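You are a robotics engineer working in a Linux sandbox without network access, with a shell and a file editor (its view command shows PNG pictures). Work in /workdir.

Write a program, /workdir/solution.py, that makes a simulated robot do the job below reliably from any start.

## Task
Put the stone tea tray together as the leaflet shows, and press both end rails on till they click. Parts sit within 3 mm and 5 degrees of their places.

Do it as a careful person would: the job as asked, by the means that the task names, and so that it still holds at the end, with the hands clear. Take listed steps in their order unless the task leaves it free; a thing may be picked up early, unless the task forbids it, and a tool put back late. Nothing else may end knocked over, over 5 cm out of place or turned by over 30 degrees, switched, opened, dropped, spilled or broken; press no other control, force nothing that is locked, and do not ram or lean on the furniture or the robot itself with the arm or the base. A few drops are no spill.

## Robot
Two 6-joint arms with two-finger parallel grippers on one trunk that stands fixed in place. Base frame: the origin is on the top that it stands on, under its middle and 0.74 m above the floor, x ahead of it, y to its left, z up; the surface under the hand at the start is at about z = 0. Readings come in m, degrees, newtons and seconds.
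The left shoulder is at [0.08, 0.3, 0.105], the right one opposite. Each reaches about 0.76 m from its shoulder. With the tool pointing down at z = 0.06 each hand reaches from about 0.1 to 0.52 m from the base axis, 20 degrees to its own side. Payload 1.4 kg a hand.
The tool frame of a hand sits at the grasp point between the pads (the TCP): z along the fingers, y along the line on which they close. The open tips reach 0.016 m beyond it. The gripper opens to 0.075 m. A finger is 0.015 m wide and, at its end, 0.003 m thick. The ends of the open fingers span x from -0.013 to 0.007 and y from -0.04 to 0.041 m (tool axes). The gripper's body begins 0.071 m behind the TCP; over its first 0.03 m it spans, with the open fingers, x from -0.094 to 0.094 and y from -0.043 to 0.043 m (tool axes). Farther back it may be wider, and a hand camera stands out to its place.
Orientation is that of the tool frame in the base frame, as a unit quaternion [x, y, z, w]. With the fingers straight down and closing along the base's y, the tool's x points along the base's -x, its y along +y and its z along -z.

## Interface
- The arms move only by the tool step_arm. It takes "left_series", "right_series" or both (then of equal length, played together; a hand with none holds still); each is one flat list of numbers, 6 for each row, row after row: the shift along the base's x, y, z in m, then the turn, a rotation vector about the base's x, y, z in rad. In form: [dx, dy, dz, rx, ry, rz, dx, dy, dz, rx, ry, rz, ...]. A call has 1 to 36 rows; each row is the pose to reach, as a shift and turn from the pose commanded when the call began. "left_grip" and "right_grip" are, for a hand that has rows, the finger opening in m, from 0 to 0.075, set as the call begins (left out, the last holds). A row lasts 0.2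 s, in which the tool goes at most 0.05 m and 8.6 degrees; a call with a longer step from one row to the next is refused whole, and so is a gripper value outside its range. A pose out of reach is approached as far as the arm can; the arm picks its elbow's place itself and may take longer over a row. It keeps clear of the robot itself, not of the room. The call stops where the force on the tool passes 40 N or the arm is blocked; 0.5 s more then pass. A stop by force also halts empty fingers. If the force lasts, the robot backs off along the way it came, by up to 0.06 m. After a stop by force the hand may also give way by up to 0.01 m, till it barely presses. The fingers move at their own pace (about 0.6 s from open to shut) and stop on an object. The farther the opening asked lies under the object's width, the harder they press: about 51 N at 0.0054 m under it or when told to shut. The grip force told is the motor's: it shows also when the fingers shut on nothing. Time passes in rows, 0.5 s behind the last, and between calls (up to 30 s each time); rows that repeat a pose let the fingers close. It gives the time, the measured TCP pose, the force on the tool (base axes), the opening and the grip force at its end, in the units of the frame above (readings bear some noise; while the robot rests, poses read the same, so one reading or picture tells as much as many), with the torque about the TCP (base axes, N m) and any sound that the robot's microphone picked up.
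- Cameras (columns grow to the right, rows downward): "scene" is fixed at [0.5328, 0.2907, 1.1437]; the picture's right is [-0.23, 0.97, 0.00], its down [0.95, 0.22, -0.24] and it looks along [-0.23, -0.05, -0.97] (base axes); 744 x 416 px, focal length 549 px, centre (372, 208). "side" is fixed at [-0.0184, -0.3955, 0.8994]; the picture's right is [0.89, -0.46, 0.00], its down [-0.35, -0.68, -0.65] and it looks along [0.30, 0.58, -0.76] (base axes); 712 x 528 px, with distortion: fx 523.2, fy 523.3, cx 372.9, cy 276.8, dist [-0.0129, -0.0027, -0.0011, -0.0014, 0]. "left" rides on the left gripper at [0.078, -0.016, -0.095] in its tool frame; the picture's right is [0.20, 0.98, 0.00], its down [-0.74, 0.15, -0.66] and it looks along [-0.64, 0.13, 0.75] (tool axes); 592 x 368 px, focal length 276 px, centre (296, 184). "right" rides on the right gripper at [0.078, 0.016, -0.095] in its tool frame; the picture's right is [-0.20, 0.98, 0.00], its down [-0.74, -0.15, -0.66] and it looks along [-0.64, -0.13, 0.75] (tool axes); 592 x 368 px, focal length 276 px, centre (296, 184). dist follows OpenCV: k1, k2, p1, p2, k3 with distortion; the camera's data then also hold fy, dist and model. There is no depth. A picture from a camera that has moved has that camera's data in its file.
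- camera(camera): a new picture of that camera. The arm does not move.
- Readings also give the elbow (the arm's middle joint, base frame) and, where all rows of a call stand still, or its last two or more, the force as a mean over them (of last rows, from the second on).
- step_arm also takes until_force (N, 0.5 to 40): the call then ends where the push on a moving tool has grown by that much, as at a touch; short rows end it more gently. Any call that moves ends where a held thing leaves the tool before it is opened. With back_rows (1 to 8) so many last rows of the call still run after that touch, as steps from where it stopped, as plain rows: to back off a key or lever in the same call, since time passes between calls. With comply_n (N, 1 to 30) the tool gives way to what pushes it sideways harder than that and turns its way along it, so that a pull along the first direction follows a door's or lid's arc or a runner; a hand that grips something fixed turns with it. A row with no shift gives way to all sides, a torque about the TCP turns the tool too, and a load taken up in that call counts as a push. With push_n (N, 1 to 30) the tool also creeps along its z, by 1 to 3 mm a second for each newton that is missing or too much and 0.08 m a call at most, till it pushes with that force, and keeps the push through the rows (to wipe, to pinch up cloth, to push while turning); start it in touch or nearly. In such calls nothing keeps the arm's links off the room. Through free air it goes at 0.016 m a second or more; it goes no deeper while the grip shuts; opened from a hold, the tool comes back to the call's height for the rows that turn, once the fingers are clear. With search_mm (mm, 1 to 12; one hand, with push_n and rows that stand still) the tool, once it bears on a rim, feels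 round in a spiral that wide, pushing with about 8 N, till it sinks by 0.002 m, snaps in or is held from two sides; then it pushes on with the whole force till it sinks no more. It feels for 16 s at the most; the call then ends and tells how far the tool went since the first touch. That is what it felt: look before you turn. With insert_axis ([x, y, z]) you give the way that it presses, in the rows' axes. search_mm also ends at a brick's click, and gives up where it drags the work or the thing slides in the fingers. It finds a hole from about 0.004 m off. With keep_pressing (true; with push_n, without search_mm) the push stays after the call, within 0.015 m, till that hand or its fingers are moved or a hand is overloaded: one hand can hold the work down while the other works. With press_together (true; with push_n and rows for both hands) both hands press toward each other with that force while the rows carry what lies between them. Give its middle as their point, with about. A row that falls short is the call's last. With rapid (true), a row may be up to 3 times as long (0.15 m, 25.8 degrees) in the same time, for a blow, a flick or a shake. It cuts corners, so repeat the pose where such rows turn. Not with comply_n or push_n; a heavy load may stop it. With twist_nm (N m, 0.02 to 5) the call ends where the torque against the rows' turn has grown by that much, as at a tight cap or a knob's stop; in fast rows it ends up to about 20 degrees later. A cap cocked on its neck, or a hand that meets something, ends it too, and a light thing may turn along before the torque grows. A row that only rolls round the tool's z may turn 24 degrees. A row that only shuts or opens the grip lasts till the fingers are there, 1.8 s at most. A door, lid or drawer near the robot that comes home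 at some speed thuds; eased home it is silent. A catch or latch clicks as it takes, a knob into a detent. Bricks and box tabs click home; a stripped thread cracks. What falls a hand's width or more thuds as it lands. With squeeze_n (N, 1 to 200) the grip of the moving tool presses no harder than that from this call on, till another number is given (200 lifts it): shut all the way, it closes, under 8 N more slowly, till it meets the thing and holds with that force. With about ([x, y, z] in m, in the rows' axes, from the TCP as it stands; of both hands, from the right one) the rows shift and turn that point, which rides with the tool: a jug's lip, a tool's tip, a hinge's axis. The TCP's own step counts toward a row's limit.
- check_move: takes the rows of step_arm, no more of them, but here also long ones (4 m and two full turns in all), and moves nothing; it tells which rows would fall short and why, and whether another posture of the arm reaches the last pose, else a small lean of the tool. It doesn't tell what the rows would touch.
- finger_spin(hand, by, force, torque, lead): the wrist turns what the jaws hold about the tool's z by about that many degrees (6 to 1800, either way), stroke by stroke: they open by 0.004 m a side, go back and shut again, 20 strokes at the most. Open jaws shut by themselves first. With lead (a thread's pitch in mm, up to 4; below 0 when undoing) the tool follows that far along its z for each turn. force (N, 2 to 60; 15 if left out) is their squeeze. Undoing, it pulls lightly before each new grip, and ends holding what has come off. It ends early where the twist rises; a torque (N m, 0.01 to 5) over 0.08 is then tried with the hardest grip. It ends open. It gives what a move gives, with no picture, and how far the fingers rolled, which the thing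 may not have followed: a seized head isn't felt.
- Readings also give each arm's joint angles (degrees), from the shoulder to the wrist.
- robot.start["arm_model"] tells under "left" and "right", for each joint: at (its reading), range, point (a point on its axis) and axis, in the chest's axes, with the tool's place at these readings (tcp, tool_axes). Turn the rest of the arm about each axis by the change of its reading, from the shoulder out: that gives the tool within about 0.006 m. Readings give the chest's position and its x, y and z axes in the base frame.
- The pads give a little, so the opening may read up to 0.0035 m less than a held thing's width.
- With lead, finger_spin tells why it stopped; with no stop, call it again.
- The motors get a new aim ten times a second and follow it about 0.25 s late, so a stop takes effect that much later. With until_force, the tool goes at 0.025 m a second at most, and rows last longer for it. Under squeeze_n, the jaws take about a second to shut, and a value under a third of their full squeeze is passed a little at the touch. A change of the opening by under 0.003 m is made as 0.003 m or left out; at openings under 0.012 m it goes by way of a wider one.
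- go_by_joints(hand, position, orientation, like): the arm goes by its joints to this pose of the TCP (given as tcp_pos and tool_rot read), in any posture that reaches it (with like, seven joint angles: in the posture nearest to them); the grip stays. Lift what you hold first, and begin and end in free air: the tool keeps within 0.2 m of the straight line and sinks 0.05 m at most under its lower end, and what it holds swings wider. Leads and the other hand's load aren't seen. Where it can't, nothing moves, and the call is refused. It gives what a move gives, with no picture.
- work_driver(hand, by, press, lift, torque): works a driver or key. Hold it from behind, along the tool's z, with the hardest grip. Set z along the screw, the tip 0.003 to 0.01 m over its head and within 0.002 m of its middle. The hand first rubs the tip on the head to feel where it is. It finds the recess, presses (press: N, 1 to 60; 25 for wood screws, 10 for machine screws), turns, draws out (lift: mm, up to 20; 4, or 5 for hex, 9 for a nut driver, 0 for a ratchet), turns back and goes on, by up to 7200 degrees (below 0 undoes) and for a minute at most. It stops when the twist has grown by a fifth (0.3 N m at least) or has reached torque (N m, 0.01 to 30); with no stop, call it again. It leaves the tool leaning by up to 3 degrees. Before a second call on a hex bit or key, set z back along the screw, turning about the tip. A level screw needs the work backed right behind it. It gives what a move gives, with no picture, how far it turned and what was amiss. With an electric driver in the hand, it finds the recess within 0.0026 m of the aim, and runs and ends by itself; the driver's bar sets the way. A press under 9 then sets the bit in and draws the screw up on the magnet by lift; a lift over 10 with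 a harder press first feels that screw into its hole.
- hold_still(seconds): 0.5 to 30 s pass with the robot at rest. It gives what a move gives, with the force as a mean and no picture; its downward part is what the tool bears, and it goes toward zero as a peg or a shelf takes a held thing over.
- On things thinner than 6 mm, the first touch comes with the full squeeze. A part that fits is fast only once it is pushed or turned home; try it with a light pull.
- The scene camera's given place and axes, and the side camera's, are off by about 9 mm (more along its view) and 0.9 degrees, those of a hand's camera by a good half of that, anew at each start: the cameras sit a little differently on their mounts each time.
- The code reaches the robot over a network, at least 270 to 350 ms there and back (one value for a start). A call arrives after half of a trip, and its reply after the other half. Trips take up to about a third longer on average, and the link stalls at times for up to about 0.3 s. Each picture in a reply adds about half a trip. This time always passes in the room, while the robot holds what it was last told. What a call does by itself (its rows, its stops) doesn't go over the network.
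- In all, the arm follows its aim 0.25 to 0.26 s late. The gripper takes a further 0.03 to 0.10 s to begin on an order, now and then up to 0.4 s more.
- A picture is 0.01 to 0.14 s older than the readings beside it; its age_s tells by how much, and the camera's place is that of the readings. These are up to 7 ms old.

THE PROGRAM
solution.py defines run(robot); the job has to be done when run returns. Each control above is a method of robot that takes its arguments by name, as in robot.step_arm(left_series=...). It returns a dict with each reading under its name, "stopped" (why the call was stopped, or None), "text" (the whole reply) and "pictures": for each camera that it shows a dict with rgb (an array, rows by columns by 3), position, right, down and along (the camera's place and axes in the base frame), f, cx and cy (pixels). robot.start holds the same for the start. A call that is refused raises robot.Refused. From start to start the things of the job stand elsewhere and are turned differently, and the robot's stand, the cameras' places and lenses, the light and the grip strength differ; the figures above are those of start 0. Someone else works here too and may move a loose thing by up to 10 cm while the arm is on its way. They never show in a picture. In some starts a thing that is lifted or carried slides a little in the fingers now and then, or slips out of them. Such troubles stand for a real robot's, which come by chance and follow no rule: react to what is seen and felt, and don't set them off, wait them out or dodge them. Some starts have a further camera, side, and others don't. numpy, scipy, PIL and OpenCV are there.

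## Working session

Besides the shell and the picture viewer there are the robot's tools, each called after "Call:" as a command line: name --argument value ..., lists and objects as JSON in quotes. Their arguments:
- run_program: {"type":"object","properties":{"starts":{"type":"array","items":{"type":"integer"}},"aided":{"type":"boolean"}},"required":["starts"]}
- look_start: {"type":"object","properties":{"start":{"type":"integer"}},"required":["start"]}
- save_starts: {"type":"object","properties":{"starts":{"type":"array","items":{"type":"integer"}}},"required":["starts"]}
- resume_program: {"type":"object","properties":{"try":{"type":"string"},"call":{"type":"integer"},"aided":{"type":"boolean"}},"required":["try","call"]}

Start 0 reads:
time: 0.0
left_tcp_pos: [0.3976, 0.2958, 0.1154]
left_tool_rot: [-0.001, 1.0, -0.003, -0.006]
left_force: [0.0, 0.0, 0.7]
left_ft_torque: [0.0, -0.01, 0.03]
left_finger_gap: 0.0749
left_gripper_force: 0.0
left_joint angles: [0.4, 25.3, 0.0, 75.9, 79.6, 89.6, 0.5]
left_elbow: [0.1929, 0.2988, 0.344]
right_tcp_pos: [0.3968, -0.2961, 0.1211]
right_tool_rot: [0.002, 1.0, 0.003, -0.015]
right_force: [-0.3, 0.0, -0.1]
right_ft_torque: [0.02, 0.0, 0.01]
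right_finger_gap: 0.0749
right_gripper_force: 0.0
right_joint angles: [0.4, 26.2, 0.0, 73.5, 82.0, 89.7, 0.6]
right_elbow: [0.197, -0.2988, 0.3421]
chest position: [-0.0001, -0.0001, 0.1049]
chest axes: [[1.0, 0.0, 0.0], [0.0, 1.0, 0.0], [0.0, 0.0, 1.0]]
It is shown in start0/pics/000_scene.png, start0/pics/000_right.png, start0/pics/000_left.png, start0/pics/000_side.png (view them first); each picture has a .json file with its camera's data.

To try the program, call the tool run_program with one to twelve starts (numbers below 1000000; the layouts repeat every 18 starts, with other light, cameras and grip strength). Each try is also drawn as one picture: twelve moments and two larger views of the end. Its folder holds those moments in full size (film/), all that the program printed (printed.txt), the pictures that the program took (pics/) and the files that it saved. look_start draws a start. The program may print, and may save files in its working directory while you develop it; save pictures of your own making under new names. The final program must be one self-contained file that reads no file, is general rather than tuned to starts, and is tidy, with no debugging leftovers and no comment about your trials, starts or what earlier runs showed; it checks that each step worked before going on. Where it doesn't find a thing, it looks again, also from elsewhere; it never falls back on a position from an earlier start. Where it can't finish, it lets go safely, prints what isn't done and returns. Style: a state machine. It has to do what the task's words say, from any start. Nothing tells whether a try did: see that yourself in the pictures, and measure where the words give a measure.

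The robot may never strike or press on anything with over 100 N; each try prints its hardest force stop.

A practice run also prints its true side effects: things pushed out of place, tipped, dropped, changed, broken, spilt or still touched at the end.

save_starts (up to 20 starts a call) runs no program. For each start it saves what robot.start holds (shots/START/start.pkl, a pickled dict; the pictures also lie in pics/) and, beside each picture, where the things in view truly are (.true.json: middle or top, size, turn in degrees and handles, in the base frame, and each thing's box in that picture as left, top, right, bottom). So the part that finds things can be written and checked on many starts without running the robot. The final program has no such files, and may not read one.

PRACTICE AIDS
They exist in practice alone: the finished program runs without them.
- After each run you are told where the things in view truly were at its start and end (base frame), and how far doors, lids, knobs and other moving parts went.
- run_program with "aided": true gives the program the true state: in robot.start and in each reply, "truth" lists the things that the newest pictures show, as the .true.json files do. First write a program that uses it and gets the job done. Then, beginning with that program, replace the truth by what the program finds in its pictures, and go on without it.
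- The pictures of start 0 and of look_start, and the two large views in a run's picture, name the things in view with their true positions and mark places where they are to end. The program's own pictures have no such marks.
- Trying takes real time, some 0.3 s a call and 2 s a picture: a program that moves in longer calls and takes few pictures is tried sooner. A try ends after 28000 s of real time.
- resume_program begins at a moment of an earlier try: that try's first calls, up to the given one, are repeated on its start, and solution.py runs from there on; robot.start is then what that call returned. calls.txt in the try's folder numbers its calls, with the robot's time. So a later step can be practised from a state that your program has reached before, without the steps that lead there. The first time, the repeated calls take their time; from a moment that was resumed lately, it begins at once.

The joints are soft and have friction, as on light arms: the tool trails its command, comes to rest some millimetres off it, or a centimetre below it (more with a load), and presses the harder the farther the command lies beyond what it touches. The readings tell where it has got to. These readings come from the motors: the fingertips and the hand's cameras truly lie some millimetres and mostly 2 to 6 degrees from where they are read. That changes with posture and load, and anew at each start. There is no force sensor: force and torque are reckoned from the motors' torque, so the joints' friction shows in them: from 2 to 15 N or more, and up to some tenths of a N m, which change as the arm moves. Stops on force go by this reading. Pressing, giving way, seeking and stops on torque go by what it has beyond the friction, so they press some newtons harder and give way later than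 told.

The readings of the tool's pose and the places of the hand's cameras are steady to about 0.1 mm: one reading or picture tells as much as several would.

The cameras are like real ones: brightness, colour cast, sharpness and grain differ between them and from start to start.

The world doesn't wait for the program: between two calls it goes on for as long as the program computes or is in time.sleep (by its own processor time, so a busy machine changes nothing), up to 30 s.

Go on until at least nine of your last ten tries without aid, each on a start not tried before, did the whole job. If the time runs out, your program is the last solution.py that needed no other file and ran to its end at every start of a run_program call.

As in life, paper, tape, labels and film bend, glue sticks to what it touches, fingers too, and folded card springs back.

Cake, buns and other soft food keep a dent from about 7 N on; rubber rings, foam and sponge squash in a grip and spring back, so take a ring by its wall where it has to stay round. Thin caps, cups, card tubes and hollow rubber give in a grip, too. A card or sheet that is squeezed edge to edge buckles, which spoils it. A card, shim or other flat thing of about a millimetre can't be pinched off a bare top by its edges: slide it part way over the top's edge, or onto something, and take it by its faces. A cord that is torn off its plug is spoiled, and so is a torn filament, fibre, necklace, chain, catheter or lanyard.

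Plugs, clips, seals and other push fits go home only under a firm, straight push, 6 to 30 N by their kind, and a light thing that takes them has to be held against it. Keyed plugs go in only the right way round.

```bash
cd /workdir && ls -laR . | head -50 && cat start0/pics/*.json; nproc; free -g; python3 -V
```

```text
.:
total 16
drwxr-xr-x  4 agent agent 4096 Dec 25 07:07 .
drwxr-xr-x 22 root  root  4096 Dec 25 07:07 ..
drwxr-xr-x  2 agent agent 4096 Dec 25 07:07 pics
drwxr-xr-x  3 agent agent 4096 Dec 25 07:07 start0

./pics:
total 8
drwxr-xr-x 2 agent agent 4096 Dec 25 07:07 .
drwxr-xr-x 4 agent agent 4096 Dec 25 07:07 ..

./start0:
total 12
drwxr-xr-x 3 agent agent 4096 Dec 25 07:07 .
drwxr-xr-x 4 agent agent 4096 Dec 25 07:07 ..
drwxr-xr-x 2 agent agent 4096 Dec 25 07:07 pics

./start0/pics:
total 1592
drwxr-xr-x 2 agent agent   4096 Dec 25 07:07 .
drwxr-xr-x 3 agent agent   4096 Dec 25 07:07 ..
-rw-r--r-- 1 agent agent    196 Jan  1  1970 000_left.json
-rw-r--r-- 1 agent agent 247895 Jan  1  1970 000_left.png
-rw-r--r-- 1 agent agent    199 Jan  1  1970 000_right.json
-rw-r--r-- 1 agent agent 284054 Jan  1  1970 000_right.png
-rw-r--r-- 1 agent agent    197 Jan  1  1970 000_scene.json
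-rw-r--r-- 1 agent agent 492367 Jan  1  1970 000_scene.png
-rw-r--r-- 1 agent agent    277 Jan  1  1970 000_side.json
-rw-r--r-- 1 agent agent 572397 Jan  1  1970 000_side.png
{"position": [0.321, 0.2803, 0.2112], "right": [-0.2051, 0.9787, -0.0037], "down": [0.7466, 0.159, 0.646], "along": [0.6329, 0.1297, -0.7634], "f": 276.0, "cx": 296.0, "cy": 184.0, "age_s": 0.055}{"position": [0.3223, -0.2802, 0.2184], "right": [0.206, 0.9785, 0.0002], "down": [0.7577, -0.1597, 0.6328], "along": [0.6193, -0.1303, -0.7744], "f": 276.0, "cx": 296.0, "cy": 184.0, "age_s": 0.035}{"position": [0.5328, 0.2907, 1.1437], "right": [-0.2294, 0.9733, 0.0], "down": [0.9455, 0.2228, -0.2375], "along": [-0.2311, -0.0545, -0.9714], "f": 549.4, "cx": 372.0, "cy": 208.0, "age_s": 0.03}{"position": [-0.0184, -0.3955, 0.8994], "right": [0.8894, -0.4571, 0.0], "down": [-0.3474, -0.6759, -0.65], "along": [0.2971, 0.5781, -0.76], "f": 523.2, "cx": 372.9, "cy": 276.8, "fy": 523.3, "dist": [-0.0129, -0.0027, -0.0011, -0.0014, 0], "model": "radial", "age_s": 0.024}2
               total        used        free      shared  buff/cache   available
Mem:               3           0           3           0           0           3
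Swap:              0           0           0
Python 3.13.15
```

View /workdir/start0/pics/000_scene.png

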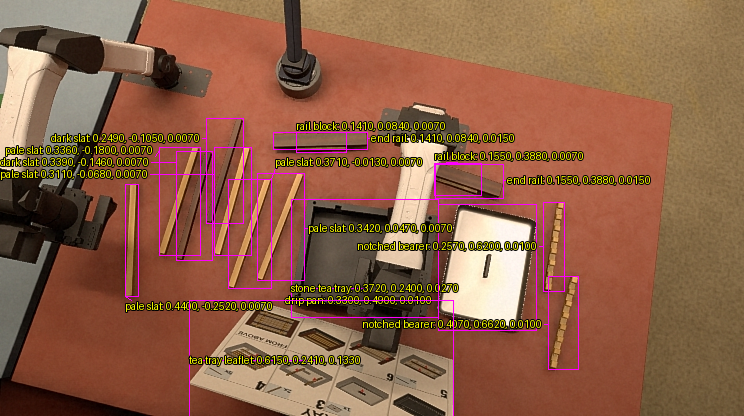

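View /workdir/start0/pics/000_side.png

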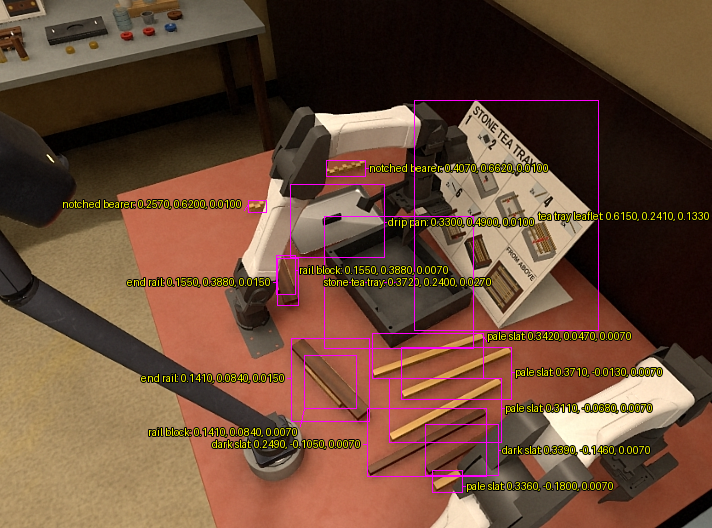

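View /workdir/start0/pics/000_left.png

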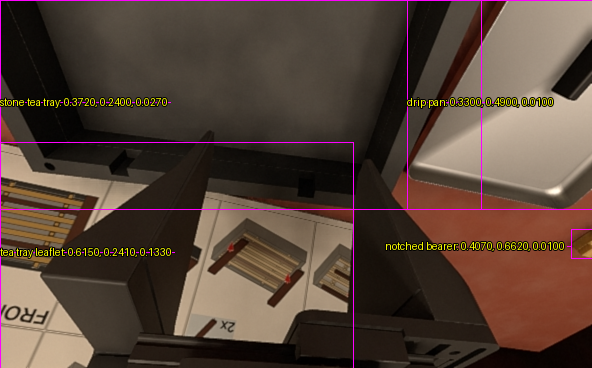

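View /workdir/start0/pics/000_right.png

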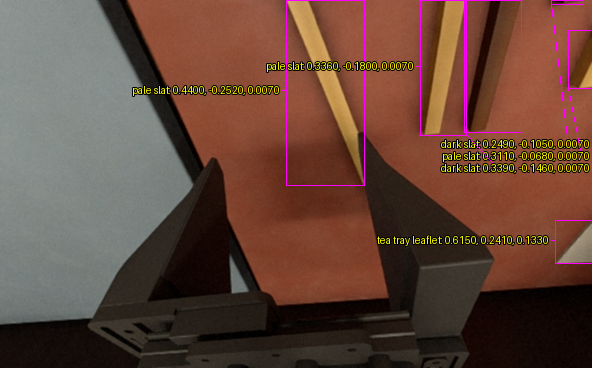

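Call:
save_starts --starts '[0,1,2,3,4,5,6,7,8,9,10,11,12,13,14,15,16,17]'

```text
shots/0: start.pkl, pics/000_scene.true.json, pics/000_right.true.json, pics/000_left.true.json, pics/000_side.true.json
shots/1: start.pkl, pics/000_scene.true.json, pics/000_right.true.json, pics/000_left.true.json, pics/000_side.true.json
shots/2: start.pkl, pics/000_scene.true.json, pics/000_right.true.json, pics/000_left.true.json, pics/000_side.true.json
shots/3: start.pkl, pics/000_scene.true.json, pics/000_right.true.json, pics/000_left.true.json, pics/000_side.true.json
shots/4: start.pkl, pics/000_scene.true.json, pics/000_right.true.json, pics/000_left.true.json, pics/000_side.true.json
shots/5: start.pkl, pics/000_scene.true.json, pics/000_right.true.json, pics/000_left.true.json, pics/000_side.true.json
shots/6: start.pkl, pics/000_scene.true.json, pics/000_right.true.json, pics/000_left.true.json, pics/000_side.true.json
shots/7: start.pkl, pics/000_scene.true.json, pics/000_right.true.json, pics/000_left.true.json, pics/000_side.true.json
shots/8: start.pkl, pics/000_scene.true.json, pics/000_right.true.json, pics/000_left.true.json, pics/000_side.true.json
shots/9: start.pkl, pics/000_scene.true.json, pics/000_right.true.json, pics/000_left.true.json, pics/000_side.true.json
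shots/10: start.pkl, pics/000_scene.true.json, pics/000_right.true.json, pics/000_left.true.json, pics/000_side.true.json
shots/11: start.pkl, pics/000_scene.true.json, pics/000_right.true.json, pics/000_left.true.json, pics/000_side.true.json
shots/12: start.pkl, pics/000_scene.true.json, pics/000_right.true.json, pics/000_left.true.json, pics/000_side.true.json
shots/13: start.pkl, pics/000_scene.true.json, pics/000_right.true.json, pics/000_left.true.json, pics/000_side.true.json
shots/14: start.pkl, pics/000_scene.true.json, pics/000_right.true.json, pics/000_left.true.json, pics/000_side.true.json
shots/15: start.pkl, pics/000_scene.true.json, pics/000_right.true.json, pics/000_left.true.json, pics/000_side.true.json
shots/16: start.pkl, pics/000_scene.true.json, pics/000_right.true.json, pics/000_left.true.json, pics/000_side.true.json
shots/17: start.pkl, pics/000_scene.true.json, pics/000_right.true.json, pics/000_left.true.json, pics/000_side.true.json
```

```bash
cd /workdir && ls -la shots/0 shots/0/pics; cat shots/0/pics/000_scene.true.json; echo; python3 -c "
import pickle
d=pickle.load(open('shots/0/start.pkl','rb'))
for k,v in d.items():
    if k=='pictures':
        for c,p in v.items():
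            print(c,{kk:(vv if kk!='rgb' else vv.shape) for kk,vv in p.items()})
    else: print(k,':',v)
"; pip list 2>/dev/null
```

```text
shots/0:
total 3304
drwxr-xr-x  3 agent agent    4096 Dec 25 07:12 .
drwxr-xr-x 20 agent agent    4096 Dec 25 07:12 ..
drwxr-xr-x  2 agent agent    4096 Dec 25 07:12 pics
-rw-r--r--  1 agent agent 3368606 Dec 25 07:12 start.pkl

shots/0/pics:
total 1628
drwxr-xr-x 2 agent agent   4096 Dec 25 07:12 .
drwxr-xr-x 3 agent agent   4096 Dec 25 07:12 ..
-rw-r--r-- 1 agent agent    196 Jan  1  1970 000_left.json
-rw-r--r-- 1 agent agent 255021 Jan  1  1970 000_left.png
-rw-r--r-- 1 agent agent   2364 Jan  1  1970 000_left.true.json
-rw-r--r-- 1 agent agent    199 Jan  1  1970 000_right.json
-rw-r--r-- 1 agent agent 291992 Jan  1  1970 000_right.png
-rw-r--r-- 1 agent agent   2418 Jan  1  1970 000_right.true.json
-rw-r--r-- 1 agent agent    197 Jan  1  1970 000_scene.json
-rw-r--r-- 1 agent agent 492466 Jan  1  1970 000_scene.png
-rw-r--r-- 1 agent agent   2720 Jan  1  1970 000_scene.true.json
-rw-r--r-- 1 agent agent    277 Jan  1  1970 000_side.json
-rw-r--r-- 1 agent agent 576870 Jan  1  1970 000_side.png
-rw-r--r-- 1 agent agent   2691 Jan  1  1970 000_side.true.json
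{"time_s": 0.0, "things": [{"name": "stone tea tray", "centre": [0.372, 0.24, 0.027], "size": [0.27, 0.204, 0.054], "yaw": -85.0, "tilt": 0, "foot_top_z": [0.0, 0.055], "box": [291, 199, 438, 317]}, {"name": "drip pan", "centre": [0.33, 0.49, 0.01], "size": [0.236, 0.17, 0.02], "yaw": 0.0, "tilt": 0, "foot_top_z": [0.0, 0.02], "box": [438, 204, 536, 330]}, {"name": "notched bearer", "centre": [0.257, 0.62, 0.01], "size": [0.012, 0.191, 0.019], "yaw": -90.0, "tilt": 0, "foot_top_z": [0.0, 0.019], "box": [543, 202, 564, 291]}, {"name": "notched bearer", "centre": [0.407, 0.662, 0.01], "size": [0.012, 0.191, 0.019], "yaw": -95.0, "tilt": 0, "foot_top_z": [0.0, 0.019], "box": [548, 276, 578, 369]}, {"name": "pale slat", "centre": [0.371, -0.013, 0.007], "size": [0.24, 0.013, 0.013], "yaw": -3.0, "tilt": 0, "foot_top_z": [0.0, 0.013], "box": [228, 179, 271, 288]}, {"name": "dark slat", "centre": [0.249, -0.105, 0.007], "size": [0.24, 0.013, 0.013], "yaw": 0.0, "tilt": 0, "foot_top_z": [0.0, 0.013], "box": [206, 118, 243, 223]}, {"name": "pale slat", "centre": [0.342, 0.047, 0.007], "size": [0.24, 0.013, 0.013], "yaw": -6.0, "tilt": 0, "foot_top_z": [0.0, 0.013], "box": [257, 173, 304, 280]}, {"name": "pale slat", "centre": [0.44, -0.252, 0.007], "size": [0.24, 0.013, 0.013], "yaw": 16.0, "tilt": 0, "foot_top_z": [0.0, 0.013], "box": [125, 184, 138, 296]}, {"name": "pale slat", "centre": [0.311, -0.068, 0.007], "size": [0.24, 0.013, 0.013], "yaw": 1.0, "tilt": 0, "foot_top_z": [0.0, 0.013], "box": [214, 147, 251, 255]}, {"name": "dark slat", "centre": [0.339, -0.146, 0.007], "size": [0.24, 0.013, 0.013], "yaw": 2.0, "tilt": 0, "foot_top_z": [0.0, 0.013], "box": [176, 151, 212, 260]}, {"name": "pale slat", "centre": [0.336, -0.18, 0.007], "size": [0.24, 0.013, 0.013], "yaw": 0.0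, "tilt": 0, "foot_top_z": [0.0, 0.013], "box": [159, 147, 200, 255]}, {"name": "end rail", "centre": [0.155, 0.388, 0.015], "size": [0.03, 0.204, 0.023], "yaw": -6.0, "tilt": 0, "foot_top_z": [0.003, 0.026], "box": [435, 164, 503, 198]}, {"name": "end rail", "centre": [0.141, 0.084, 0.015], "size": [0.03, 0.204, 0.023], "yaw": 14.0, "tilt": 0, "foot_top_z": [0.003, 0.026], "box": [273, 132, 367, 149]}, {"name": "tea tray leaflet", "centre": [0.615, 0.241, 0.133], "size": [0.42, 0.193, 0.265], "yaw": -94.0, "tilt": 0, "foot_top_z": [0.0, 0.265], "box": [189, 300, 453, 416]}, {"name": "rail block", "centre": [0.155, 0.388, 0.007], "size": [0.11, 0.04, 0.014], "yaw": -96.0, "tilt": 0, "foot_top_z": [0.0, 0.014], "box": [434, 163, 481, 195]}, {"name": "rail block", "centre": [0.141, 0.084, 0.007], "size": [0.11, 0.04, 0.014], "yaw": -76.0, "tilt": 0, "foot_top_z": [0.0, 0.014], "box": [296, 132, 346, 152]}]}
stopped : None
text : time: 0.0
left_tcp_pos: [0.3976, 0.2958, 0.1154]
left_tool_rot: [-0.001, 1.0, -0.003, -0.006]
left_force: [0.0, 0.0, 0.7]
left_ft_torque: [0.0, -0.01, 0.03]
left_finger_gap: 0.0749
left_gripper_force: 0.0
left_joint angles: [0.4, 25.3, 0.0, 75.9, 79.6, 89.6, 0.5]
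left_elbow: [0.1929, 0.2988, 0.344]
right_tcp_pos: [0.3968, -0.2961, 0.1211]
right_tool_rot: [0.002, 1.0, 0.003, -0.015]
right_force: [-0.3, 0.0, -0.1]
right_ft_torque: [0.02, 0.0, 0.01]
right_finger_gap: 0.0749
right_gripper_force: 0.0
right_joint angles: [0.4, 26.2, 0.0, 73.5, 82.0, 89.7, 0.6]
right_elbow: [0.197, -0.2988, 0.3421]
chest position: [-0.0001, -0.0001, 0.1049]
chest axes: [[1.0, 0.0, 0.0], [0.0, 1.0, 0.0], [0.0, 0.0, 1.0]]
time : 0.0
left_tcp_pos : [0.3976, 0.2958, 0.1154]
left_tool_rot : [-0.001, 1.0, -0.003, -0.006]
left_force : [0.0, 0.0, 0.7]
left_ft_torque : [0.0, -0.01, 0.03]
left_finger_gap : 0.0749
left_gripper_force : 0.0
left_joint angles : [0.4, 25.3, 0.0, 75.9, 79.6, 89.6, 0.5]
left_elbow : [0.1929, 0.2988, 0.344]
right_tcp_pos : [0.3968, -0.2961, 0.1211]
right_tool_rot : [0.002, 1.0, 0.003, -0.015]
right_force : [-0.3, 0.0, -0.1]
right_ft_torque : [0.02, 0.0, 0.01]
right_finger_gap : 0.0749
right_gripper_force : 0.0
right_joint angles : [0.4, 26.2, 0.0, 73.5, 82.0, 89.7, 0.6]
right_elbow : [0.197, -0.2988, 0.3421]
chest position : [-0.0001, -0.0001, 0.1049]
chest axes : [[1.0, 0.0, 0.0], [0.0, 1.0, 0.0], [0.0, 0.0, 1.0]]
scene {'position': array([0.5328, 0.2907, 1.1437]), 'right': array([-0.2294,  0.9733,  0.    ]), 'down': array([ 0.9455,  0.2228, -0.2375]), 'along': array([-0.2311, -0.0545, -0.9714]), 'f': 549.4, 'cx': 372.0, 'cy': 208.0, 'age_s': 0.03, 'rgb': (416, 744, 3)}
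right {'position': array([ 0.3223, -0.2802,  0.2184]), 'right': array([2.060e-01, 9.785e-01, 2.000e-04]), 'down': array([ 0.7577, -0.1597,  0.6328]), 'along': array([ 0.6193, -0.1303, -0.7744]), 'f': 276.0, 'cx': 296.0, 'cy': 184.0, 'age_s': 0.035, 'rgb': (368, 592, 3)}
left {'position': array([0.321 , 0.2803, 0.2112]), 'right': array([-0.2051,  0.9787, -0.0037]), 'down': array([0.7466, 0.159 , 0.646 ]), 'along': array([ 0.6329,  0.1297, -0.7634]), 'f': 276.0, 'cx': 296.0, 'cy': 184.0, 'age_s': 0.055, 'rgb': (368, 592, 3)}
side {'position': array([-0.0184, -0.3955,  0.8994]), 'right': array([ 0.8894, -0.4571,  0.    ]), 'down': array([-0.3474, -0.6759, -0.65  ]), 'along': array([ 0.2971,  0.5781, -0.76  ]), 'f': 523.2, 'cx': 372.9, 'cy': 276.8, 'fy': 523.3, 'dist': array([-0.0129, -0.0027, -0.0011, -0.0014,  0.    ]), 'model': 'radial', 'age_s': 0.024, 'rgb': (528, 712, 3)}
arm_model : {'left': {'at': [0.41, 25.28, 0.0, 75.9, 79.55, 89.59, 0.54], 'range': [[-148.0, 173.0], [-88.0, 118.0], [0.0, 0.0], [2.0, 175.0], [-88.0, 88.0], [2.0, 178.0], [-118.0, 118.0]], 'point': [[0.06, 0.3, -0.0409], [0.08, 0.2998, 0.0], [0.08, 0.2998, 0.0], [0.1928, 0.299, 0.2387], [0.4447, 0.2972, 0.2501], [0.4833, 0.297, 0.1756], [0.4433, 0.297, 0.1408]], 'axis': [[0.0, 0.0, -1.0], [0.0071, 1.0, 0.0], [0.0, 0.0, 0.0], [0.0071, 1.0, 0.0], [0.0071, 1.0, 0.0], [0.9999, -0.0071, -0.0129], [0.0129, 0.007, 0.9999]], 'slides': [False, False, False, False, False, False, False], 'tcp': [0.3976, 0.296, 0.0104], 'tool_axes': [[-0.9999, -0.0022, 0.0129], [-0.0023, 1.0, -0.007], [-0.0129, -0.007, -0.9999]]}, 'right': {'at': [0.44, 26.22, 0.0, 73.47, 82.05, 89.67, 0.62], 'range': [[-148.0, 173.0], [-88.0, 118.0], [0.0, 0.0], [2.0, 175.0], [-88.0, 88.0], [2.0, 178.0], [-118.0, 118.0]], 'point': [[0.06, -0.3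, -0.0409], [0.08, -0.2998, 0.0], [0.08, -0.2998, 0.0], [0.1966, -0.2989, 0.2369], [0.4482, -0.297, 0.2548], [0.4855, -0.2968, 0.1796], [0.4449, -0.2969, 0.1456]], 'axis': [[0.0, 0.0, 1.0], [-0.0076, 1.0, 0.0], [0.0, 0.0, 0.0], [-0.0076, 1.0, 0.0], [-0.0076, 1.0, 0.0], [-0.9995, -0.0076, 0.0302], [-0.0303, 0.0055, -0.9995]], 'slides': [False, False, False, False, False, False, False], 'tcp': [0.397, -0.296, 0.016], 'tool_axes': [[-0.9995, 0.0031, 0.0303], [0.0033, 1.0, 0.0054], [-0.0303, 0.0055, -0.9995]]}}
```

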